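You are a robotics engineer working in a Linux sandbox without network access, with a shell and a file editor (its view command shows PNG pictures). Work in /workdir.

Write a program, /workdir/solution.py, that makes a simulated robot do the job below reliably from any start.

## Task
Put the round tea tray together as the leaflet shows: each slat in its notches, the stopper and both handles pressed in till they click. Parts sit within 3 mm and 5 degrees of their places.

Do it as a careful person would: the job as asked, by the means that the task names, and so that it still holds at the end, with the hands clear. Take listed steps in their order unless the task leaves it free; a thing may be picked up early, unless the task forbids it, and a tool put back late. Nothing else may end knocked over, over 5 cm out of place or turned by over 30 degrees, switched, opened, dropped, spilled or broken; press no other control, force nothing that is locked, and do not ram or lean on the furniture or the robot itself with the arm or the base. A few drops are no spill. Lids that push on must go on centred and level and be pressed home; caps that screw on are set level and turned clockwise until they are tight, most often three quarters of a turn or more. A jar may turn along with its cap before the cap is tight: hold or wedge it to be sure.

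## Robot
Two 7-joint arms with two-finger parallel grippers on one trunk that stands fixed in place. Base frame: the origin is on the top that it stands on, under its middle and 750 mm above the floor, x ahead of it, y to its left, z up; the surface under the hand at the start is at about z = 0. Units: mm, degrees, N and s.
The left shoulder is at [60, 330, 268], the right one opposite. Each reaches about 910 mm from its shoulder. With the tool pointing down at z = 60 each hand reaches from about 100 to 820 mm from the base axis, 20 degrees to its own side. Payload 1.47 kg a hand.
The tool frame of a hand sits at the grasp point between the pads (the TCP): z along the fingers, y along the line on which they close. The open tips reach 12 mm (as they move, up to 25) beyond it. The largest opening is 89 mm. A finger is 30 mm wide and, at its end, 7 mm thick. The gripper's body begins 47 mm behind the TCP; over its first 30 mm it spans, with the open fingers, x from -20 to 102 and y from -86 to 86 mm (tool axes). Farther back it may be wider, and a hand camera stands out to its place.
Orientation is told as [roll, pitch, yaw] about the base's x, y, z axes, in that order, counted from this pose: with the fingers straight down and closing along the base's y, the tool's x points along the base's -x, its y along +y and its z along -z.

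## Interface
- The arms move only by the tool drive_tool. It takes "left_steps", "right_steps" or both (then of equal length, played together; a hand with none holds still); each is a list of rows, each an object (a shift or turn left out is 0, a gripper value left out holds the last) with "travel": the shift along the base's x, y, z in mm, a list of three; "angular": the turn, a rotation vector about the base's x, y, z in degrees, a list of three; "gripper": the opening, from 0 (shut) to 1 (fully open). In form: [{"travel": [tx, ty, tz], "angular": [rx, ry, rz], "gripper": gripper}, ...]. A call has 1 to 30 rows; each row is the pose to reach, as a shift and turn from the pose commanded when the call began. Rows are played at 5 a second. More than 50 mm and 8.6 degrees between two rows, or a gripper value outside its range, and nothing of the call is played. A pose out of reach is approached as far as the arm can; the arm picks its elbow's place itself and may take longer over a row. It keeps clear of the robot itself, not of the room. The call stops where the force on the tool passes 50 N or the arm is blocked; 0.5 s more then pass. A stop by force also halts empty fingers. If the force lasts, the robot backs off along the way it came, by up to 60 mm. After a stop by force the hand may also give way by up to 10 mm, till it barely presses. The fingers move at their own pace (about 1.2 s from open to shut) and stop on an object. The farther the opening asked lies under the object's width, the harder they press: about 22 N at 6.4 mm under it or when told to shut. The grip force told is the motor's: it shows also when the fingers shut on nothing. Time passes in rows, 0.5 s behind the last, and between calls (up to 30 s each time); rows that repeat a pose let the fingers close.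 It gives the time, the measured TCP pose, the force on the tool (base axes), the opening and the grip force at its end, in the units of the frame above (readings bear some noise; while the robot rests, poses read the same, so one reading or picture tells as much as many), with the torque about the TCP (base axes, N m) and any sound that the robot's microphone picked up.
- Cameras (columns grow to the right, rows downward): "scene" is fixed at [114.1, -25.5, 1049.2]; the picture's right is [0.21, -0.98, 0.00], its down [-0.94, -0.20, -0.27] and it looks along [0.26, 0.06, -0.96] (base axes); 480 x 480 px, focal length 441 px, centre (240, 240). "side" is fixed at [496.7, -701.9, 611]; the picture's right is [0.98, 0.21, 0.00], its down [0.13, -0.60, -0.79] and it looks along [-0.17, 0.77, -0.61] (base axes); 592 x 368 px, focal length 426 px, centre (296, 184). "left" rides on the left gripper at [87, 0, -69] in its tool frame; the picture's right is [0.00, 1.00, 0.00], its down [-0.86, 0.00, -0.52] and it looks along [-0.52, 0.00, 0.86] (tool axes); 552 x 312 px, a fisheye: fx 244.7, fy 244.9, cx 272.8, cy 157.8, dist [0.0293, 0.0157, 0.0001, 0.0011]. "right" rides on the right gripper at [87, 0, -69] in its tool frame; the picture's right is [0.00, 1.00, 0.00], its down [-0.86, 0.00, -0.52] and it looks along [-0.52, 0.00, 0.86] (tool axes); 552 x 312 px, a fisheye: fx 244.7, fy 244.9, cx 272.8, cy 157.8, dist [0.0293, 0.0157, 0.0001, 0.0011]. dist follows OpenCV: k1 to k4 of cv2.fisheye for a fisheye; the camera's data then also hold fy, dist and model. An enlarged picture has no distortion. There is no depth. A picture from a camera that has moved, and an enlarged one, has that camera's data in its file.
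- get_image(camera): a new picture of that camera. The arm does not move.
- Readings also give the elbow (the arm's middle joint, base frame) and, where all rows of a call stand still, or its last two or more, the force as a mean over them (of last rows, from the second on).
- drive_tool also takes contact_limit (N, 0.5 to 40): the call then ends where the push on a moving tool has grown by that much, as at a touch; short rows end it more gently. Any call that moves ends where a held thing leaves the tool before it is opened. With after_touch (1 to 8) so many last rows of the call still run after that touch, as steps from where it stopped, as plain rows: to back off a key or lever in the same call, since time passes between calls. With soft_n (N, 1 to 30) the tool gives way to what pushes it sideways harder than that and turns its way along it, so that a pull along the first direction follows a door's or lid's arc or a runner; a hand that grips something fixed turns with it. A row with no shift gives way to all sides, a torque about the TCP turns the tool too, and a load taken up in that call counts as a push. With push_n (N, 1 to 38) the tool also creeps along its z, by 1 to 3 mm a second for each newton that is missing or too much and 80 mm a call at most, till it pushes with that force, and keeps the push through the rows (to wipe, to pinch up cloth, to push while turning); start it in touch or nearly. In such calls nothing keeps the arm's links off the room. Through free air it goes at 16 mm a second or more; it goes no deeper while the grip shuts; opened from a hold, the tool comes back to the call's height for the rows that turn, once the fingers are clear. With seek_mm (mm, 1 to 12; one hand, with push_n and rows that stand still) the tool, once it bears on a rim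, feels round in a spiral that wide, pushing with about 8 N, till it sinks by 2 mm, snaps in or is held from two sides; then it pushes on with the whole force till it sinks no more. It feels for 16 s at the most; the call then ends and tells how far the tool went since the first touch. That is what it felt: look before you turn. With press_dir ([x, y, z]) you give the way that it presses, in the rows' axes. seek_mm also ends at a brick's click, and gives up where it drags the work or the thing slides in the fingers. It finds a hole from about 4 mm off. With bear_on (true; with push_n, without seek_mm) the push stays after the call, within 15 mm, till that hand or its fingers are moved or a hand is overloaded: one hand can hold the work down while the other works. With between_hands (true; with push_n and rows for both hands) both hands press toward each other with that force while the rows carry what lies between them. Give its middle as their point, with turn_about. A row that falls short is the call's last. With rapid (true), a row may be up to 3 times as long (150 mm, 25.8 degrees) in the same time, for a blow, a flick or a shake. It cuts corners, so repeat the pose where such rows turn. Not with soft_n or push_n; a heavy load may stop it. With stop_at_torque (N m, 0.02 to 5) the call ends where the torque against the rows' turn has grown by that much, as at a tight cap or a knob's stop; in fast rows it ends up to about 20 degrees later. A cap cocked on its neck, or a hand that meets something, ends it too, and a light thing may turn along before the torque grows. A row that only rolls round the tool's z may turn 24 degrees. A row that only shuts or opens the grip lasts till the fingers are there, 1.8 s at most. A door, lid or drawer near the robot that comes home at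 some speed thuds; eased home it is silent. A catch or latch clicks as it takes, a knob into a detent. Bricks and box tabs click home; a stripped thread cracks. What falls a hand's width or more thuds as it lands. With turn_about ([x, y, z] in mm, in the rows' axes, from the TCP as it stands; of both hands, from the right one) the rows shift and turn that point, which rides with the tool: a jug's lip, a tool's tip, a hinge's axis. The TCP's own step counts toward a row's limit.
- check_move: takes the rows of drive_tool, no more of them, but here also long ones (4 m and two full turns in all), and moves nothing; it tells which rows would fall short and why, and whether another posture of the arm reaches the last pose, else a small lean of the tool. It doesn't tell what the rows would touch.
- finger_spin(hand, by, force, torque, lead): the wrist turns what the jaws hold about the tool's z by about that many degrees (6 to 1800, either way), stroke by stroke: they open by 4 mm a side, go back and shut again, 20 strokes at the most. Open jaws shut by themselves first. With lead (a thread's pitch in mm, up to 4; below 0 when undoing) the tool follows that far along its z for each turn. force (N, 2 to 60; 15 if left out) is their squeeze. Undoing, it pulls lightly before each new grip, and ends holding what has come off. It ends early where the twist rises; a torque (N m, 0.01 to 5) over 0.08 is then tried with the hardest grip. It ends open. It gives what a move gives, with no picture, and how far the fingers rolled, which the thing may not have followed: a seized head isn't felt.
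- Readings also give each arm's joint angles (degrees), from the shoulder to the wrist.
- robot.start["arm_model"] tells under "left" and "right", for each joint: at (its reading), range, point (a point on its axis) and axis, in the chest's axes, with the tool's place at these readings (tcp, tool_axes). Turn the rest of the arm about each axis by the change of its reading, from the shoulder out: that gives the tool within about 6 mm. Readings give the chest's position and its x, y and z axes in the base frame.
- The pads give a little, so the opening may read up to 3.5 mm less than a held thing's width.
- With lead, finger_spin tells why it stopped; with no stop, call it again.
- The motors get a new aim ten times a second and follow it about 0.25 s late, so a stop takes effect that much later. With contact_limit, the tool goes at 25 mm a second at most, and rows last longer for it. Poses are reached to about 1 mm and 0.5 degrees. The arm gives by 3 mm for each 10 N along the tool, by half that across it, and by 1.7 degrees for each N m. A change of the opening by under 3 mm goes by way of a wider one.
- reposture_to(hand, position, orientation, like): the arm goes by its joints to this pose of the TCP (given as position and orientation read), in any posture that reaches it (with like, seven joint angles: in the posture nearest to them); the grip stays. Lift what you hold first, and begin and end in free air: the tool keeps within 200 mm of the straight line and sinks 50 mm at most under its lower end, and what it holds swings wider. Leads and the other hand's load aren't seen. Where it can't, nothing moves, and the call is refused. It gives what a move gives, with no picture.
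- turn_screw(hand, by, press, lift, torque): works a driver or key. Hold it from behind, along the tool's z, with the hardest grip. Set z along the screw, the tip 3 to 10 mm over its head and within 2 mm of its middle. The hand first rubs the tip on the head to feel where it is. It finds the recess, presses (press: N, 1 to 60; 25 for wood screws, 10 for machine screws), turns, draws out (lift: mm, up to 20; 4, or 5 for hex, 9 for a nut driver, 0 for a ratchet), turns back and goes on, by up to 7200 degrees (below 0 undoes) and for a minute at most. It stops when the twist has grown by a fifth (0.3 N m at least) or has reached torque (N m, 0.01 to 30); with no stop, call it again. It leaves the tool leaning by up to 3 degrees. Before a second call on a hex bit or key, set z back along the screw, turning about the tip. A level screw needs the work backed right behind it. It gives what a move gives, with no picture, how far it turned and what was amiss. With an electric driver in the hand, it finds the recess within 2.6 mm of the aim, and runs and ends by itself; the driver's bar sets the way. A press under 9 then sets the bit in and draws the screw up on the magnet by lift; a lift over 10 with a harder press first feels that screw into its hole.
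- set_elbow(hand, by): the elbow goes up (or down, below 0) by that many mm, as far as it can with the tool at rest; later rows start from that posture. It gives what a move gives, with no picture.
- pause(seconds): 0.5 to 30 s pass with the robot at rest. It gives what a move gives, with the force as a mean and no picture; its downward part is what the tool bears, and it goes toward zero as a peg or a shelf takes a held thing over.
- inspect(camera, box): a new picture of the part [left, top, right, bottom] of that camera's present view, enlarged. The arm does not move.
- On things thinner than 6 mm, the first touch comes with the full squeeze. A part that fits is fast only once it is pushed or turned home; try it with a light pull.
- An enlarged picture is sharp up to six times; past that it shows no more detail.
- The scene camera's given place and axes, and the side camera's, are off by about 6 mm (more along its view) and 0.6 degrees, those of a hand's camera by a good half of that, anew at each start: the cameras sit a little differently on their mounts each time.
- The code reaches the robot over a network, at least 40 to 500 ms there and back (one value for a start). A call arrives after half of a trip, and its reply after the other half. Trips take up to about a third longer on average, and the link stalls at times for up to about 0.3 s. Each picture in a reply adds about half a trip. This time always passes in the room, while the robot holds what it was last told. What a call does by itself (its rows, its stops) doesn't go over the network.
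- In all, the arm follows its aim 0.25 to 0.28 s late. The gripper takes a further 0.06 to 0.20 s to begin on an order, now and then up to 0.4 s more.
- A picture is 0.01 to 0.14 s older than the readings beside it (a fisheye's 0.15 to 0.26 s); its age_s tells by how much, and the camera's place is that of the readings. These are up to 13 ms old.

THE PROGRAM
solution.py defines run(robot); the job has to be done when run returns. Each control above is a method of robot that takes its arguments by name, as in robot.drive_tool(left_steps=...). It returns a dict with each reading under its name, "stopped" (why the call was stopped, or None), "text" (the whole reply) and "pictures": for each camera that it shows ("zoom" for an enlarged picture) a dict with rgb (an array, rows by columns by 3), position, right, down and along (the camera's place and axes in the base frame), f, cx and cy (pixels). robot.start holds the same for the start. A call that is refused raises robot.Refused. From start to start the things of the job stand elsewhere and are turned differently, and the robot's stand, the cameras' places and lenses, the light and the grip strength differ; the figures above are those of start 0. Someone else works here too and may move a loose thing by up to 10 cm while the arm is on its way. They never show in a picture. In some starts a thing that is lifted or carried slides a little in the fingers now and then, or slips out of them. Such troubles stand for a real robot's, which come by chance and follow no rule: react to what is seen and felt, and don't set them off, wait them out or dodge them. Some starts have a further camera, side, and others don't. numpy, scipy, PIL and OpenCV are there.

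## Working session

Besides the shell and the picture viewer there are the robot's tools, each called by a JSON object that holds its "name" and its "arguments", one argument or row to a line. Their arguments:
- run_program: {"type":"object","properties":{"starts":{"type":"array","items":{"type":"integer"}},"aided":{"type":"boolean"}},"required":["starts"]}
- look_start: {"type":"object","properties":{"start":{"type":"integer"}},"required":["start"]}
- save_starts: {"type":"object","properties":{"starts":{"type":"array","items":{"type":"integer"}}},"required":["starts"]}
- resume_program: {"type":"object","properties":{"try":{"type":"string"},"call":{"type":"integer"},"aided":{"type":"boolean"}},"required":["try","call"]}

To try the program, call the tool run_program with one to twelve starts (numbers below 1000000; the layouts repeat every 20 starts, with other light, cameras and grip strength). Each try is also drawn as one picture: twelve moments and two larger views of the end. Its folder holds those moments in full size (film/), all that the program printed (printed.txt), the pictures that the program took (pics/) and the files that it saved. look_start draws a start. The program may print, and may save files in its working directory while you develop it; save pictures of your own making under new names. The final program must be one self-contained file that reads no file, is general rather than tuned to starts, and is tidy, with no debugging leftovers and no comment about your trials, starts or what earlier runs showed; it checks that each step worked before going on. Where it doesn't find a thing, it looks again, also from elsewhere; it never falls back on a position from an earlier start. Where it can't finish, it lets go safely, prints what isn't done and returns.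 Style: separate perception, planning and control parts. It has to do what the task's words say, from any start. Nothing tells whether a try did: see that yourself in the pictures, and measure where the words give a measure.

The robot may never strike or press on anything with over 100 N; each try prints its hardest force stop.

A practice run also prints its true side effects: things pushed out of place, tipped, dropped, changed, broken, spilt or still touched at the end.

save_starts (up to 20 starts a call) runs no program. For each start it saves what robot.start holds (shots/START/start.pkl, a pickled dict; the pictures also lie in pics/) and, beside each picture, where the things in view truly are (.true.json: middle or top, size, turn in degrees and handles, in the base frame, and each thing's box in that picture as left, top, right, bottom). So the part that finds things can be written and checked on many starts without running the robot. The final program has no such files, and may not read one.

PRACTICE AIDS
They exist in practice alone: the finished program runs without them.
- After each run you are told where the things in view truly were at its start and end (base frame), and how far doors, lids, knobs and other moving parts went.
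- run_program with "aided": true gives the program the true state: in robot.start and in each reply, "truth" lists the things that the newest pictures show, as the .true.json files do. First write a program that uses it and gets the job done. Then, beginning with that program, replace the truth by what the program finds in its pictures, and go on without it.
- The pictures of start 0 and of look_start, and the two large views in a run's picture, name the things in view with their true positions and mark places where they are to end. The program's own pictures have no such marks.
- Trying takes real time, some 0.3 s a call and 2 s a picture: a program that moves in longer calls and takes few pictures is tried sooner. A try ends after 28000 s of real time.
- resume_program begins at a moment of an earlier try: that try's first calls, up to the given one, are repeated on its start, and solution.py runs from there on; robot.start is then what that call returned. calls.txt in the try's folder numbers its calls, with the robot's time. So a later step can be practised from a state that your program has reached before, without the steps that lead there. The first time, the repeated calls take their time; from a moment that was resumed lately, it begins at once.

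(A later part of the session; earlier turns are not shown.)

```bash
cd /workdir; cat src/30_perception*
```

```text
# ======================================================================
# Perception: pictures, tall things, the tub and the parts
# ======================================================================

class View:
    """An enlarged picture of a hand camera, with the grippers that may cover things in it."""

    def __init__(self, picture, T, hand, shields):
        self.mounted, self.hand, self.shields = T, hand, shields
        self.f, self.centre = picture["f"], np.array([picture["cx"], picture["cy"]]) - 0.5
        self.log = np.log(cv2.GaussianBlur(picture["rgb"].astype(np.float32), (0, 0), 0.7) + 6)
        self.size = np.array(self.log.shape[1::-1])

    @property
    def T(self):
        return nudged(self.mounted, self.hand.camera_error)

    def project(self, points, T=None):
        """Pixels of the points, and the mm that a pixel spans there."""
        seen = apply(inv(self.T if T is None else T), points)
        scale = np.maximum(seen[..., 2], 1) / self.f
        return self.centre + seen[..., :2] / scale[..., None], scale

    def rays(self, pixels):
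        return np.concatenate([(pixels - self.centre) / self.f, np.ones_like(pixels[..., :1])], -1) @ self.T[:3, :3].T

    def sample(self, pixels, image=None):
        pixels = pixels.astype(np.float32)
        return cv2.remap(self.log if image is None else image, pixels[..., 0], pixels[..., 1], cv2.INTER_LINEAR,
                         borderMode=cv2.BORDER_REPLICATE)

    def open_mask(self):
        """The pixels that no gripper covers."""
        mask = np.ones(self.size[::-1], np.uint8)
        for shield in self.shields:
            for corners in shield.corners():
                cut = np.linspace(corners[:, None], corners[None], 9).reshape(-1, 3)
                pixels, scale = self.project(cut)
                pixels = pixels[scale * self.f > 20]
                if len(pixels) > 2:
                    cv2.fillConvexPoly(mask, cv2.convexHull(pixels.astype(np.int32)), 0)
        mask[[0, -1]] = mask[:, [0, -1]] = 0
        return cv2.erode(mask, np.ones((15, 15), np.uint8))

    def shows(self, points, pixels):
        shown = ((pixels > 4) & (pixels < self.size - 5)).all(1)
        for shield in self.shields:
            shown &= ~shield.hides(points, self.T[:3, 3], 0.3)
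        return shown


class Plan:
    """A level grid over the table, on which pictures are laid."""

    def __init__(self, views, height, cell=2.0):
        feet = np.array([view.T[:2, 3] for view in views])
        self.corner, self.cell = np.maximum(feet.min(0) - 380, (60, -700)), cell
        counts = (np.minimum(feet.max(0) + 300, (720, 700)) - self.corner) / cell
        self.points = self.place(np.moveaxis(np.indices(counts.astype(int)), 0, -1), height)
        self.layers = []
        for view in views:
            pixels = view.project(self.points)[0]
            self.layers.append((view.sample(pixels), view.sample(pixels, view.open_mask()) > 0))

    def place(self, cells, height):
        cells = np.asarray(cells, float)
        return np.concatenate([self.corner + self.cell * cells, np.full_like(cells[..., :1], height)], -1)

    def cells(self, points):
        return (points[..., :2] - self.corner) / self.cell

    def fuse(self, measure):
        """Mean of a measure over the pictures, where the better lit ones count more."""
        total, weight = 0.0, 1e-6
        for log, seen in self.layers:
            if seen.any():
                light = log @ LIGHT
                share = seen * np.exp(2 * cv2.blur(light - np.median(light[seen]), (9, 9)))
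                total, weight = total + share * measure(log, seen), weight + share
        return (total / weight).astype(np.float32)


def clutter_map(views):
    """A function that tells how much detail the table shows at some points; bare table has least."""
    def detail(log, _):
        return np.abs(cv2.GaussianBlur(log, (0, 0), 0.8) - cv2.GaussianBlur(log, (0, 0), 3)).max(2)

    plan = Plan(views, 0, cell=2.5)
    amount = plan.fuse(detail)
    amount = cv2.blur(np.where(amount > 0, amount, amount.max() / 4), (17, 17))
    return lambda points: ndimage.map_coordinates(amount, plan.cells(points).T, order=0, cval=1).mean()


def tall_points(views, floor=48.0):
    """Points on things taller than the parts, by a plane sweep through nearby pictures."""
    def texture(view):
        small = cv2.resize(view.log, None, fx=0.5, fy=0.5, interpolation=cv2.INTER_AREA)
        detail = small - cv2.GaussianBlur(small, (0, 0), 2.5)
        return np.dstack([detail @ LIGHT, view.open_mask()[::2, ::2]])

    main, eye = views[0], views[0].T[:3, 3]
    (own, seen), others = np.moveaxis(texture(main), 2, 0), [(view, texture(view)) for view in views[1:]]
    rays = main.rays(2 * np.moveaxis(np.indices(own.shape)[::-1], 0, -1) + 0.5)
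    heights = eye[2] - 1 / np.linspace(1 / (eye[2] + 150), 1 / (eye[2] - 310), 90)
    frame = np.array([(0, 0), (0, 99), (99, 99), (99, 0)])
    energy, costs = cv2.blur(own * own, (7, 7)), []
    for height in heights:
        corners = rays[frame[:, 1], frame[:, 0]]
        corners = eye + corners * (height - eye[2]) / corners[:, 2:]
        worst = 0
        for view, image in others:
            warp = cv2.getPerspectiveTransform(np.float32(view.project(corners)[0] - 0.5) / 2, np.float32(frame))
            theirs, covered = np.moveaxis(cv2.warpPerspective(image, warp, own.shape[::-1]), 2, 0)
            cost = cv2.blur((own - theirs) ** 2, (7, 7)) / (energy + cv2.blur(theirs * theirs, (7, 7)) + 1e-4)
            worst = np.maximum(worst, np.where(covered > 0.99, cost, -1 if height < floor and height > -10 else 1))
        costs.append(worst)
    costs = np.array(costs, np.float32)
    best, least = costs.argmin(0), costs.min(0)
    rival = np.where(np.abs(np.arange(len(heights))[:, None, None] - best) > 3, costs, 1).min(0)
    low = costs[heights < floor - 12].min(0)
    sure = (seen > 0) & (energy > 3e-4) & (least < 0.2) & (least < 0.7 * rival) & (least < 0.5 * low)
    sure &= (heights[best] > floor) & (best < len(heights) - 1)
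    points = eye + rays[sure] * ((heights[best[sure]] - eye[2]) / rays[sure][:, 2])[:, None]
    return points[cKDTree(points).query_ball_point(points, 12, return_length=True) >= 25] if sure.any() else points


def solid_points(points, least=120):
    """The points without the small specks among them."""
    if not len(points):
        return points
    cells = ((points[:, :2] - points[:, :2].min(0)) // 8).astype(int)
    filled = np.zeros(cells.max(0) + 1, bool)
    filled[tuple(cells.T)] = True
    labels = ndimage.label(filled, np.ones((3, 3)))[0][tuple(cells.T)]
    return points[np.bincount(labels)[labels] >= least]


@dataclass(eq=False)
class Fit:
    T: np.ndarray
    shape: Shape = None
    support: float = 0.0        # share of the model's edges that the pictures bear out
    length: float = 0.0         # mm of edge seen in a picture, on average
    mount: np.ndarray = None
    measured: bool = False      # from close by

    @property
    def cloud(self):
        return apply(self.T, self.shape.skin)

    def box(self, margin=0.0):
        size = self.shape.size / 2 + margin
        return Boxes(np.column_stack([-size, size]), self.T)


OUTLINE_MOVES = np.float32(list(itertools.product(*[np.linspace(-0.85, 0.85, 13)] * 2, *[np.linspace(-0.4, 0.4, 5)] * 2)))


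def common_move(steps, pixels, normals):
    """Index along each normal under the shift, swell and turn of the whole outline that meets most edges."""
    count = steps.shape[1] // 2
    spokes = pixels - pixels.mean(0)
    spokes /= np.linalg.norm(spokes, axis=1).max()
    effects = np.column_stack([normals, (spokes * normals).sum(1), (spokes[:, ::-1] * (1, -1) * normals).sum(1)])
    some = slice(None, None, len(steps) // 110 + 1)
    table = np.pad(np.minimum(steps[some], 0.2), ((0, 0), (2 * count,) * 2)).astype(np.float32)
    index = np.float32(count * effects[some]) @ OUTLINE_MOVES.T
    index += np.float32(3 * count + 0.5 + table.shape[1] * np.arange(len(table)))[:, None]
    gain = table.take(index.astype(np.int32)).mean(0) * (1 - 0.08 * (OUTLINE_MOVES ** 2).sum(1))
    return count * (1 + effects @ OUTLINE_MOVES[gain.argmax()])


def find_steps(view, pixels, normals, weights, reach, together):
    """Offset in pixels and strength of the best edge along each normal.

    With LIGHT any step in brightness counts, else a fall of the tint outward."""
    stride = max(reach / 10, 0.7)
    count, width = int(np.ceil(reach / stride)), 2 if weights is LIGHT else 3
    offsets = stride * np.arange(-count - width - 1, count + width + 2)
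    lines = pixels[:, None] + offsets[:, None] * normals[:, None]
    aside = 1.5 * normals[:, None, ::-1] * (1, -1)
    profile = sum(view.sample(lines + k * aside) for k in (-1, 0, 1)) @ weights / 3
    if weights is not LIGHT:
        behind = np.median(profile[:, -count // 2 - width:], axis=1, keepdims=True)
        profile = 0.3 * np.tanh(np.maximum(profile - behind, -0.05) / 0.3)
    steps = ndimage.correlate1d(profile, np.r_[np.ones(width), 0, -np.ones(width)] / width)[:, width:-width]
    steps = np.abs(steps) if weights is LIGHT else steps
    inner, index = steps[:, 1:-1], np.arange(2 * count + 1)
    if together:
        near = np.exp(-((index - common_move(inner, pixels, normals)[:, None]) / 2) ** 2)
    else:
        near = 1 - 0.4 * (index / count - 1) ** 2
    peaks = (inner >= steps[:, :-2]) & (inner >= steps[:, 2:])
    best, rows = (inner * peaks * near).argmax(1), np.arange(len(steps))
    before, peak, after = (steps[rows, best + k] for k in range(3))
    between = np.clip((before - after) / np.minimum(2 * (before - 2 * peak + after), -1e-6), -0.5, 0.5)
    return stride * (best - count + between), np.maximum(peak, 0) * peaks[rows, best]


def fit_edges(edges, T, views, weights, reaches, freedom, axes=None, calibrate=False):
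    """Moves a model from pose T until its edges lie on those in the pictures.

    edges(T, view, camera) gives the edge points, their pixels, outward normals and spacing.
    reaches are the search distances of the rounds, and freedom is how far the model may shift
    and turn along axes. With calibrate, the error of the camera's mount is fitted as well."""
    axes = np.eye(3) if axes is None else axes
    mount = (4, 4, 4, 0.5, 0.5, 0.5)
    spread = np.r_[freedom, 0.3, np.full(3 * len(views), 0.3), mount if calibrate else []]
    state, fit = np.zeros(len(spread)), Fit(T)
    contrast = 0.08 if weights is LIGHT else 0.12
    for reach in reaches:
        blocks = []
        for index, view in enumerate(views):
            jitter = slice(7 + 3 * index, 10 + 3 * index)
            camera = shifted(nudged(view.T, state[-6:]) if calibrate else view.T, state[jitter])
            points, pixels, normals, spacing = edges(T, view, camera)
            if len(points) < 8:
                continue
            scale = view.project(points, camera)[1]
            offsets, strength = find_steps(view, pixels, normals, weights, max(reach / scale.mean(), 2.5), reach > 6)
            slope = -((pixels - view.centre) * normals).sum(1) / view.f
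            across = np.column_stack([normals, slope]) @ camera[:3, :3].T
            J = np.zeros((len(points), len(state)))
            J[:, :6] = np.hstack([across @ axes, np.radians(np.cross(points - T[:3, 3], across)) @ axes])
            J[:, 6], J[:, jitter] = scale * (weights is not LIGHT), -across
            if calibrate:
                lever = np.radians(np.cross(points - camera[:3, 3], across))
                J[:, -6:] = -np.hstack([across @ camera[:3, :3], lever @ camera[:3, :3]])
            blocks.append((J, offsets * scale - J[:, 6] * state[6], np.minimum(strength / contrast, 1),
                           np.maximum(0.8 * scale, 0.3), np.broadcast_to(spacing, len(points))))
        if not blocks:
            return Fit(T)
        J, miss, trust, blur, spacing = map(np.concatenate, zip(*blocks))
        step = np.zeros(len(state))
        for loose in (0.8, 0.4, 0.2, 0.12):
            width = np.maximum(loose * reach, blur)
            weight = trust ** 2 * spacing / spacing.mean() / (1 + ((miss - J @ step) / width) ** 2) ** 2 / (3 * blur ** 2)
            step = np.linalg.solve((J.T * weight) @ J + np.diag(spread ** -2), J.T @ (weight * miss) - state / spread ** 2)
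        state += step
        T = pose(T[:3, 3] + axes @ step[:3], rot(axes @ step[3:6]) @ T[:3, :3])
        borne = trust * np.exp(-0.5 * ((miss - J @ step) / blur) ** 2)
        fit = Fit(T, None, np.average(borne, weights=spacing), spacing.sum() / len(views), mount=state[-6:])
    return fit


@lru_cache(maxsize=1)
def tub_lines():
    """The tub's sharp edges as points with their directions."""
    ear = TUB_HEIGHT - 0.35
    circles = [(88.1, TUB_HEIGHT - 0.15, 70, (0, 0)), (86.1, TUB_FLOOR, 70, (0, 0)), (5.0, TUB_FLOOR - 1.5, 16, (0, 0))]
    circles += [(3.4, ear, 14, (a * HOLE_X, b * HOLE_Y)) for a in (1, -1) for b in (1, -1)]
    lines = [(ring(*circle), np.cross(Z, ring(1, 0, circle[2]))) for circle in circles]
    sides = ((-30, 115.1), (30, 115.1), 24), ((31.9, 96), (31.9, 113), 12), ((-31.9, 96), (-31.9, 113), 12)
    for s, (a, b, count) in itertools.product((1, -1), sides):
        a, b = np.r_[s * np.array(a), ear], np.r_[s * np.array(b), ear]
        lines.append((np.linspace(a, b, count), np.tile(unit(b - a), (count, 1))))
    return tuple(map(np.vstack, zip(*lines)))


def tub_edges(T, view, camera, covers=()):
    points, along = tub_lines()
    eye = apply(inv(T), camera[:3, 3])
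    at_rim = points + (eye - points) * ((TUB_HEIGHT - points[:, 2]) / (eye[2] - points[:, 2]))[:, None]
    sunk = points[:, 2] <= TUB_FLOOR
    rim = ~sunk & (np.hypot(points[:, 0], points[:, 1]) < 90)
    shown = ~(sunk & (np.hypot(at_rim[:, 0], at_rim[:, 1]) > 85.5))
    shown &= ~(rim & (((eye - points) * unit(points * (1, 1, 0))).sum(1) > -17))
    points, along = apply(T, points), along @ T[:3, :3].T
    pixels = view.project(points, camera)[0]
    shown &= view.shows(points, pixels)
    for cover in covers:
        shown &= ~cover.hides(points, camera[:3, 3], 1.5)
    normals = unit(view.project(points + 0.1 * along, camera)[0] - pixels)[:, ::-1] * (1, -1)
    return points[shown], pixels[shown], normals[shown], 3.0


def measure_tub(T, views, covers=(), rough=False, calibrate=False):
    reaches = ((14, 10, 7, 4, 3) if rough else ()) + (2.5, 2, 1.5, 1, 1)
    return fit_edges(partial(tub_edges, covers=covers), T, views, LIGHT, reaches, (20, 20, 0.2, 0.03, 0.03, 10),
                     calibrate=calibrate)


def spot_tub(views):
    """The tub's rough pose, from its green colour, or None."""
    def green(log, seen):
        lit = seen & (log @ LIGHT > np.median((log @ LIGHT)[seen]) - 0.3)
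        red, yellow = (v - np.median(v[lit]) for v in (log @ tint(red=1), log @ tint(yellow=1)))
        return (red < -0.06) & (yellow > -0.13)

    plan = Plan(views, TUB_HEIGHT - 4)
    mask = plan.fuse(green)
    x, y = np.indices((121, 121)) * plan.cell - 60 * plan.cell
    radius = np.hypot(x, y)
    disc, around = radius < TUB_RADIUS, (radius > TUB_RADIUS) & (radius < 118)
    match = cv2.filter2D(mask, -1, np.float32(disc / disc.sum() - around / around.sum()), borderType=cv2.BORDER_CONSTANT)
    if match.max() < 0.3:
        return None
    centre = plan.place(np.unravel_index(match.argmax(), match.shape), 0)
    ear = np.array([(x, s * y, 0) for x in range(-30, 31, 4) for y in (100, 104, 108, 112) for s in (1, -1)])
    options = [pose(centre, rot(angle * Z)) for angle in range(-90, 90)]
    return max(options, key=lambda T: ndimage.map_coordinates(mask, plan.cells(apply(T, ear)).T, order=1).sum())


def silhouette(T, view, camera, shape, covers=()):
    """Points along the outline of a part, as a camera sees it."""
    corners = apply(T, shape.corners)
    flat, scale = view.project(corners, camera)
    flat = np.clip(flat, -3000, 3000).astype(np.float32)
    firsts = np.cumsum([0] + [len(piece) for piece in shape.pieces])
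    hulls = [a + cv2.convexHull(flat[a:b], returnPoints=False)[:, 0] for a, b in zip(firsts, firsts[1:])]
    a, b = np.concatenate(hulls), np.concatenate([np.roll(hull, -1) for hull in hulls])
    lengths = np.linalg.norm(flat[b] - flat[a], axis=1) * (scale[a] + scale[b]) / 2
    ends = np.cumsum(lengths)
    spacing = max(2 * scale.mean(), shape.size.max() / 120, 0.6)
    along = np.arange(spacing / 2, ends[-1], spacing)
    edge = np.searchsorted(ends, along)
    a, b = a[edge], b[edge]
    points = corners[b] + ((ends[edge] - along) / lengths[edge])[:, None] * (corners[a] - corners[b])
    pixels = view.project(points, camera)[0]
    normals = unit(flat[b] - flat[a])[:, ::-1] * (1, -1)
    shown = view.shows(points, pixels)
    if len(hulls) > 1:
        body = np.zeros(view.size[::-1], np.uint8)
        for hull in hulls:
            cv2.fillConvexPoly(body, np.rint(flat[hull] * 8).astype(np.int32), 255, shift=3)
        shown &= view.sample((pixels + 2.2 * normals)[None], body)[0] < 100
    for cover in covers:
        shown[shown] = ~cover.hides(points[shown], camera[:3, 3], 0.3)
    at_end = np.abs((points[shown] - T[:3, 3]) @ T[:3, 0]) > max(shape.size[0] / 2 - 9, 30)
    return points[shown], pixels[shown], normals[shown], spacing * (1 + 4 * at_end)


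def fit_part(shape, T, views, reaches, rise=20.0, freedom=None, axes=None, covers=()):
    """Fits a part's outline. Unless a freedom is given, it may slide over the table, move up or down
    by about rise, and turn as far as its form lets that be seen."""
    if freedom is None:
        freedom = (20, 20, rise, *{"slat": (1.5, 10, 15), "bearer": (8, 8, 10)}.get(shape.kind, (20, 20, 20)))
        axes = rot(heading(T[:, 0]) * Z)
    fit = fit_edges(partial(silhouette, shape=shape, covers=covers), T, views, shape.tint, reaches, freedom, axes)
    fit.shape = shape
    return fit


def colour_agrees(fit, views):
    """Whether a fitted part has the colour of its kind: red, dark wood, or yellowish."""
    points, shades = apply(fit.T, fit.shape.outline), []
    for view in views:
        pixels = view.project(points)[0]
        pixels = pixels[view.shows(points, pixels)]
        if len(pixels) > 5:
            colour = np.median(view.sample(pixels[None])[0], 0) - np.median(view.log[::8, ::8], (0, 1)) / 2
            shades += [colour @ tint(1, -0.6)] * len(pixels)
    low, high = fit.shape.shade
    return bool(shades) and low < np.median(shades) < high


def best_views(views, point, count):
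    """The pictures that show a point best, from different sides."""
    chosen = []
    around = point + np.vstack([ring(50, 0, 6), ring(12, 0, 6)])
    shown = {view: view.shows(around, view.project(around)[0]).mean() for view in views}
    for view in sorted(views, key=lambda view: np.linalg.norm(view.T[:3, 3] - point) / (shown[view] + 1e-3)):
        if shown[view] > 0.4 and all(np.linalg.norm(view.T[:3, 3] - other.T[:3, 3]) > 45 for other in chosen):
            chosen.append(view)
    return chosen[:count]


def best_fit(shape, guesses, views, reaches, keep=3, **options):
    """The best fit from several guesses, of which the poor ones are dropped early."""
    early = sorted((fit_part(shape, T, views, reaches[:2], **options) for T in guesses), key=lambda fit: -fit.support)
    return max((fit_part(shape, fit.T, views, reaches[2:], **options) for fit in early[:keep]), key=lambda fit: fit.support)


def measure_part(rough, views, covers):
    """A loose part's pose from close pictures, trying each way in which it may lie, or None."""
    shapes = [BEARER, SLATS[1]] if rough.shape in (BEARER, SLATS[1]) else [rough.shape]
    fits = []
    for shape in shapes:
        guesses = [rough.T] + shape.lying_at(rough.T[:3, 3], heading(rough.T[:, 0]))
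        fits.append(best_fit(shape, guesses, views, (9, 5, 3, 2, 2, 2), keep=5, rise=8, covers=covers))
    fit = max(fits, key=lambda fit: fit.support)
    fit.measured = True
    return fit if fit.support > 0.45 and colour_agrees(fit, views) else None


def measure_held(shape, guess, tool, width, views):
    """The pose of a part that may have slid between the pads of a tool, mainly in their own plane."""
    rock, centre = 6 if width > 40 else 1.2, pose(tip_reach(width) * Z)
    slides = [pose((x, 0, z), rot(turn * Y)) for x, z, turn in
              ((0, 0, 0), (9, 0, 0), (-9, 0, 0), (0, 6, 0), (0, 0, 12), (0, 0, -12))]
    guesses = [tool @ centre @ slide @ inv(tool @ centre) @ guess for slide in slides]
    return best_fit(shape, guesses, views, (7, 5, 3, 2, 1.5, 1, 1), freedom=(6, 0.4, 4, rock, 8, rock), axes=tool[:3, :3])


def check_held(shape, guess, tool, view):
    """The pose of a part in a tool from the tool's own camera, which cannot tell its depth or its pitch."""
    return fit_part(shape, guess, [view], (4, 3, 2, 1.5, 1), freedom=(3, 0.4, 0.02, 0.1, 0.02, 1), axes=tool[:3, :3])


def measure_fitted(shape, T, views, covers):
    """The pose of a part at or near its place T."""
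    freedom = (20, 20, 8, 0.02 if shape.long else 10, 10, 15)
    return best_fit(shape, [T, shifted(T, 5 * Z)], views, (4, 3, 2, 1.5, 1.5), freedom=freedom, axes=T[:3, :3], covers=covers)


def likely_poses(shape, plan, mark):
    """Yields guesses at a part's pose for each peak of the match between its top view and a map of its tint."""
    size = int(shape.size.max() / 2 / plan.cell) + 7
    poses = [spin(turn * Z) for turn in range(0, 180, 4)] if shape.long else shape.lying_at((0, 0, 0), 0)
    around = np.moveaxis(np.indices((2 * size + 1,) * 2), 0, -1) * plan.cell - size * plan.cell
    matches = []
    for T in poses:
        body = np.ones(around.shape[:2], np.uint8)
        body[tuple(np.rint(apply(T, shape.skin[::3])[:, :2] / plan.cell).astype(int).T + size)] = 0
        off = cv2.distanceTransform(body, cv2.DIST_L2, 3) * plan.cell
        body, halo = off < 1, (off > 5) & (off < 11)
        kernel = np.float32(body / body.sum() - 0.6 * halo / halo.sum())
        matches.append(cv2.filter2D(mark, -1, kernel, borderType=cv2.BORDER_CONSTANT))
    matches = np.array(matches)
    match = matches.max(0)
    while match.max() > 0.1:
        peak = np.unravel_index(match.argmax(), match.shape)
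        position, order = plan.place(peak, 16), np.argsort(-matches[:, peak[0], peak[1]])
        best = shifted(poses[order[0]], position)
        yield shape.lying_at(position, heading(best[:, 0])) if shape.long else [shifted(poses[k], position) for k in order[:5]]
        local = np.abs(apply(inv(best), plan.points)[..., :2])
        match[(local < (shape.size[0] / 2, 12)).all(2) if shape.long else np.linalg.norm(plan.points - position, axis=2) < 20] = 0


def overlap(fit, other):
    """Share of one part that lies where the other does, seen from above."""
    distances = cKDTree(apply(other.T, other.shape.outline)[:, :2]).query(apply(fit.T, fit.shape.outline)[:, :2])[0]
    return np.mean(distances < 4)


def share_out(fits, wanted):
    """Picks among rival fits, at most one to a place, those that best make up the wanted shapes."""
    places = []
    for fit in sorted(fits, key=lambda fit: -fit.support):
        place = next((place for place in places if max(overlap(fit, place[0]), overlap(place[0], fit)) > 0.4), None)
        place.append(fit) if place else places.append([fit])
    table = [[next((fit for fit in place if fit.shape is shape), None) for shape in wanted] for place in places]
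    worth = np.reshape([fit.support if fit else 0 for row in table for fit in row], (len(places), len(wanted)))
    return [table[row][column] for row, column in zip(*linear_sum_assignment(-worth)) if table[row][column]]


def spot_parts(views, wanted, sought):
    """Rough fits of the wanted parts; sought tells for points whether a part may lie there."""
    plan = Plan(views, 17, cell=2.5)
    disc = cv2.getStructuringElement(cv2.MORPH_ELLIPSE, (17, 17))

    def narrow(shape, log, seen):
        value = cv2.GaussianBlur(log @ shape.tint, (0, 0), 0.6)
        ground = cv2.dilate(cv2.erode(np.where(seen, value, 9), disc), disc)
        return np.tanh(np.maximum(value - ground - 0.04, 0) / (0.6 if shape is STOPPER else 0.2))

    free, found = sought(plan.points), []
    for group in ([BEARER, *SLATS[:3]], [SLATS[3]], [STOPPER], [HANDLE]):
        fits = []
        for shape in filter(wanted.count, group):
            mark = plan.fuse(partial(narrow, shape)) * free
            for count, guesses in enumerate(itertools.islice(likely_poses(shape, plan, mark), 14)):
                near, sure = best_views(views, guesses[0][:3, 3], 3), [fit for fit in fits if fit.support > 0.6]
                if count > 1 and len(group) == 1 and len(share_out(sure, [shape] * 2)) >= wanted.count(shape):
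                    break
                if colour_agrees(Fit(guesses[0], shape), near) or not shape.long:
                    fit = best_fit(shape, guesses, near, (12, 7, 4, 3, 2.5), keep=2, rise=2.5)
                    if fit.support > 0.4 and -4 < fit.T[2, 3] < 45 and colour_agrees(fit, near):
                        fits.append(fit)
        for fit in share_out([fit for fit in fits if all(overlap(fit, other) < 0.4 for other in found)],
                             [shape for shape in wanted if shape in group]):
            found.append(fit)
            free &= cKDTree(fit.cloud[:, :2]).query(plan.points[..., :2], distance_upper_bound=9)[0] > 9
    return found
```

```bash
cd /workdir; cat src/40_planning* 
```

```text
# ======================================================================
# Planning: kinematics, clearance, routes and the choice of grips
# ======================================================================

class Setback(Exception):
    """A step did not work out; the job looks again and tries anew."""


class Blocked(Setback):
    """No way was found to a posture, and the arm is still in free air."""


class Misheld(Setback):
    """A part cannot be used as it sits in the fingers."""


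class Dropped(Setback):
    """A part has left the fingers, at about the given place."""

    def __init__(self, part):
        super().__init__("it slipped out of the fingers")
        self.part = part


class Terrain:
    """Height map of what the arms keep off, within a fence on either side."""

    CORNER = np.array([-250, -800])

    def __init__(self, fence, heights=None):
        self.fence = fence
        self.heights = np.zeros((1150, 1600), np.float32) if heights is None else heights

    def _cells(self, points):
        cells = np.rint(points[..., :2] - self.CORNER).astype(int)
        return np.clip(cells, 0, np.array(self.heights.shape) - 1)

    def plus(self, clouds, margin):
        """This terrain with point clouds added, each grown sideways by margin."""
        heights = self.heights.copy()
        disc = cv2.getStructuringElement(cv2.MORPH_ELLIPSE, (2 * margin + 1,) * 2)
        for points in filter(len, clouds):
            cells = self._cells(points)
            low, high = np.maximum(cells.min(0) - margin, 0), cells.max(0) + margin + 1
            window = heights[low[0]:high[0], low[1]:high[1]]
            patch = np.zeros_like(window)
            np.maximum.at(patch, tuple((cells - low).T), points[:, 2])
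            np.maximum(window, cv2.dilate(patch, disc), out=window)
        return Terrain(self.fence, heights)

    def at_least(self, height, beyond=-250):
        """This terrain, raised to a height everywhere or from some x on."""
        heights = self.heights.copy()
        rows = heights[int(beyond - self.CORNER[0]):]
        np.maximum(rows, height, out=rows)
        return Terrain(self.fence, heights)

    def filled(self, width):
        """This terrain without its hollows that are narrower than width."""
        return Terrain(self.fence, cv2.morphologyEx(self.heights, cv2.MORPH_CLOSE, np.ones((width, width), np.uint8)))

    def clearance(self, points):
        cells = self._cells(points)
        above = points[..., 2] - self.heights[cells[..., 0], cells[..., 1]]
        return np.minimum(above, np.minimum(points[..., 1] - self.fence[0], self.fence[1] - points[..., 1]))


def column(centre, radius, height):
    """Points over the top of an upright cylinder."""
    return np.vstack([ring(r, height, int(3 * r) + 1, centre) for r in np.arange(radius, 0, -2.0)])


class Arm:
    """Kinematics and outer form of one arm; q holds any number of postures."""

    LIMITS = np.array([(-158, 158), (-105, 105), (-158, 158), (15, 177), (-158, 158), (18, 160), (-156, 156)])
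    HAND_BALLS = ((0, 0, -210, 45), (0, 0, -150, 55), (0, 0, -90, 58), (88, 0, -82, 28), (0, 0, -20, 35))

    def __init__(self, side, start):
        model = start["arm_model"][side]
        chest = pose(start["chest position"], np.array(start["chest axes"]).T)
        self.at = np.array(model["at"])
        self.points = apply(chest, model["point"])
        self.axes = unit(np.array(model["axis"]) @ chest[:3, :3].T)
        x, _, z = model["tool_axes"]
        self.tool_at = chest @ pose(model["tcp"], frame_from(x=x, z=z))
        self.shoulder = self.points[0]
        self.twists = np.zeros((7, 4, 4))
        for twist, axis, point in zip(self.twists, self.axes, self.points):
            twist[:3, :3] = np.cross(np.eye(3), axis)
            twist[:3, 3] = -np.cross(axis, point)
        self._shape_links()

    def _shape_links(self):
        shoulder, _, upper, elbow, wrist, _, flange = self.points
        forearm = wrist - 250 * self.axes[4] * np.sign((wrist - elbow) @ self.axes[4])
        tubes = ((1, shoulder, upper, 62), (2, elbow - 30 * self.axes[3], elbow + 30 * self.axes[3], 58),
                 (3, elbow, forearm, 58), (4, forearm, wrist, 52), (5, wrist, flange, 52))
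        balls = [(0, *(shoulder - z * Z), 66) for z in range(0, 260, 50)]
        for link, a, b, radius in tubes:
            balls += [(link, *p, radius) for p in np.linspace(a, b, int(np.linalg.norm(b - a) / 40) + 2)]
        balls += [(6, *apply(self.tool_at, ball[:3]), ball[3]) for ball in self.HAND_BALLS]
        balls = np.array(balls)
        self.ball_links, self.ball_centres, self.radii = balls[:, 0].astype(int), balls[:, 1:4], balls[:, 4]
        self.link_balls = (self.ball_links < 6) & (np.linalg.norm(self.ball_centres - shoulder, axis=1) > 100) \
            & (self.ball_links > 0)
        self.berths = self.radii + 32 * (self.ball_links <= 1)
        base = self.ball_links == 0
        self.opposite = self.ball_centres[base] * (1, -1, 1), self.berths[base], np.zeros(base.sum(), bool)

    def _motions(self, q):
        turn = np.radians(np.atleast_2d(q) - self.at)[..., None, None]
        motions = np.eye(4) + np.sin(turn) * self.twists + (1 - np.cos(turn)) * (self.twists @ self.twists)
        for joint in range(1, 7):
            motions[:, joint] = motions[:, joint - 1] @ motions[:, joint]
        return motions

    def tool(self, q):
        return self._motions(q)[:, 6] @ self.tool_at

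    def balls(self, q):
        motions = self._motions(q)[:, self.ball_links]
        return np.einsum("nbij,bj->nbi", motions[..., :3, :3], self.ball_centres) + motions[..., :3, 3]

    def obstacle(self, q, load=None):
        """The arm in posture q as balls: their centres, their radii and which are on the hand or its load."""
        carried = np.empty((0, 3)) if load is None else apply(self.tool(q)[0], load[::len(load) // 12 + 1])
        return (np.vstack([self.balls(q)[0], carried]), np.r_[self.berths, np.full(len(carried), 20)],
                np.r_[self.ball_links == 6, np.ones(len(carried), bool)])

    def room(self, q, obstacle):
        """The least distance of the links that move from another arm."""
        moving = self.link_balls | (self.ball_links == 6)
        centres, radii, _ = obstacle
        return (np.linalg.norm(self.balls(q)[0, moving, None] - centres, axis=2) - self.radii[moving, None] - radii).min()

    def solve(self, T, q, rounds, hold_elbow=False):
        """Postures that reach T by the least joint motion from q, and which of them are usable."""
        q = np.array(q, float, ndmin=2)
        for _ in range(rounds):
            motions = self._motions(q)
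            tool = motions[:, 6] @ self.tool_at
            turn = Rotation.from_matrix(T[:3, :3] @ tool[:, :3, :3].transpose(0, 2, 1)).as_rotvec()
            miss = np.hstack([(T[:3, 3] - tool[:, :3, 3]) / 200, turn])
            if np.abs(miss).max() < 5e-4:
                break
            axes = np.einsum("njab,jb->nja", motions[..., :3, :3], self.axes)
            points = np.einsum("njab,jb->nja", motions[..., :3, :3], self.points) + motions[..., :3, 3]
            J = np.concatenate([np.cross(axes, tool[:, None, :3, 3] - points) / 200, axes], axis=2)
            J[:, 2] *= not hold_elbow
            step = (J @ np.linalg.solve(J.transpose(0, 2, 1) @ J + 1e-3 * np.eye(6), miss[..., None]))[..., 0]
            q += np.degrees(step / np.maximum(np.abs(step).max(1, keepdims=True) / 0.5, 1))
        q = (q + 180) % 360 - 180
        return q, (np.abs(miss).max(1) < 3e-3) & ((q > self.LIMITS[:, 0]) & (q < self.LIMITS[:, 1])).all(1)

    def follow(self, q, T):
        """The postures on the straight way from q to T, or None."""
        start, path = self.tool(q)[0], [q]
        distance, angle = gap(start, T)
        count = int(max(distance / 12, angle / 5)) + 1
        for share in np.arange(1, count + 1) / count:
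            reached, usable = self.solve(blend(start, T, share), path[-1], 8)
            if not usable[0] or np.abs(reached[0] - path[-1]).max() > 20:
                return None
            path.append(reached[0])

    def raised(self, q, height):
        """Posture q with the tool lifted straight to that height, or None if it is there already."""
        T = self.tool(q)[0]
        goal = shifted(T, (height - T[2, 3]) * Z)
        q = self.solve(goal, q, 15)[0][0]
        return q if T[2, 3] < height - 10 and gap(self.tool(q)[0], goal)[0] < 3 else None

    def postures(self, T):
        """Usable postures for a tool pose, the easiest first."""
        facing = heading(apply(T, (0, 0, -280)) - self.shoulder) * np.sign(self.axes[0, 2])
        seeds = np.array([(facing - 0.6 * swing, -10, swing, 115, twist, 75, 0)
                          for swing in (0, 25, -25, 50, -50) for twist in (0, 75, -75)])
        tools = self.tool(seeds)
        roll = np.degrees(np.arctan2(tools[:, :3, 1] @ T[:3, 0], tools[:, :3, 0] @ T[:3, 0]))
        seeds[:, 6] = roll * np.sign(self.axes[6] @ self.tool_at[:3, 2])
        q, usable = self.solve(T, seeds, 20, hold_elbow=True)
        q = q[usable]
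        q = q[np.unique(np.rint(q / 10), axis=0, return_index=True)[1]]
        return q[np.argsort(self.strain(q))]

    def strain(self, q):
        middle, span = self.LIMITS.mean(1), np.ptp(self.LIMITS, axis=1) / 2
        return (q[..., 2] / 50) ** 2 + (q[..., 4] / 120) ** 2 + 2 * (((q - middle) / span) ** 8).sum(-1)


class Space:
    """Where one arm may go: over the terrain, clear of itself and of the other arm, with what it holds."""

    AROUND = np.vstack([ring(1, 0, 10), ring(0.7, -0.7, 6), -Z])

    def __init__(self, arm, terrain, opening, load=None, other=None, hands_meet=False):
        self.arm, self.terrain, self.other, self.hands_meet = arm, terrain, other, hands_meet
        self.skin = gripper_skin(round(opening))
        if load is not None:
            self.skin = np.vstack([self.skin, load])

    def clearances(self, q):
        """For each posture, the room left at each of many places on the arm."""
        arm = self.arm
        tools, balls = arm.tool(q), arm.balls(q)
        links = balls[:, arm.link_balls, None] + arm.radii[arm.link_balls, None, None] * self.AROUND
        hand = self.skin @ tools[:, :3, :3].transpose(0, 2, 1) + tools[:, None, :3, 3]
        rooms = [self.terrain.clearance(hand), self.terrain.clearance(links.reshape(len(tools), -1, 3)) - 10]
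        outer, inner = arm.ball_links >= 5, arm.ball_links <= 1
        rooms.append(self._between(balls[:, outer], arm.radii[outer], balls[:, inner], arm.radii[inner]).min(2))
        centres, radii, on_hand = self.other or arm.opposite
        room = self._between(balls, arm.radii, centres[None], radii) - 10
        if self.hands_meet:
            room[:, np.outer(arm.ball_links == 6, on_hand)] = np.inf
        else:
            rooms.append(self._between(hand[:, ::-1][:, :200:4], np.zeros(50), centres[None], radii).min(2))
        return np.hstack(rooms + [room.min(2)])

    @staticmethod
    def _between(a, a_radii, b, b_radii):
        return np.linalg.norm(a[:, :, None] - b[:, None], axis=3) - a_radii[:, None] - b_radii

    def hand_room(self, T):
        return self.terrain.clearance(apply(T, self.skin)).min()

    def posture(self, T, margin, near=None, then=()):
        """A clear posture at T from which the tool can go straight on through further poses, or None."""
        if self.hand_room(T) < margin:
            return None
        options = self.arm.postures(T)
        if near is not None and len(options):
            options = options[np.argsort(self.arm.strain(options) + np.abs(options - near).max(1) / 100)]
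        for q in options:
            if self.clearances(q).min() >= margin and self.runs(q, then):
                return q
        return None

    def runs(self, q, poses):
        """Whether the arm's links stay clear while the tool goes straight through the poses."""
        for T in poses:
            path = self.arm.follow(q, T)
            if path is None or self.clearances(path)[:, len(self.skin):].min() < 0:
                return False
            q = path[-1]
        return True

    def route(self, start, goal, margin=20.0):
        """Postures that lead from start to goal by straight joint moves, or None."""
        needed = np.minimum(self.clearances(np.array([start, goal])).min(0) - 3, margin)

        def clear(a, b):
            steps = np.linspace(a, b, int(np.abs(b - a).max() / 2.5) + 2)
            return all((self.clearances(steps[k::4]) >= needed).all() for k in range(min(4, len(steps))))

        for vias in self._detours(start, goal):
            stops = [start, *vias, goal]
            if all(clear(a, b) for a, b in zip(stops, stops[1:])):
                return [q for a, b in zip(stops, stops[1:]) for q in self._hops(a, b)]
        return None

    def _detours(self, start, goal):
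        yield []
        for height in (110, 170, 240, 320):
            over = [self.arm.raised(q, height) for q in (start, (start + goal) / 2, goal)]
            for vias in ([over[1]], [over[0]], [over[2]], [over[0], over[2]]):
                if all(q is not None for q in vias):
                    yield vias
        chance = np.random.default_rng(0)
        for spread in np.linspace(10, 50, 80):
            via = np.clip((start + goal) / 2 + spread * chance.normal(size=7), *self.arm.LIMITS.T)
            yield [via]
            yield [q for q in (self.arm.raised(start, 200), via, self.arm.raised(goal, 200)) if q is not None]

    def _hops(self, a, b):
        """A joint move, halved until the tool keeps near the straight line."""
        places = self.arm.tool(np.linspace(a, b, 9))[:, :3, 3]
        stray = np.linalg.norm(places - np.linspace(places[0], places[-1], 9), axis=1).max()
        if stray < 140 and places[:, 2].min() > places[[0, -1], 2].min() - 30:
            return [b]
        return self._hops(a, (a + b) / 2) + self._hops((a + b) / 2, b)
```

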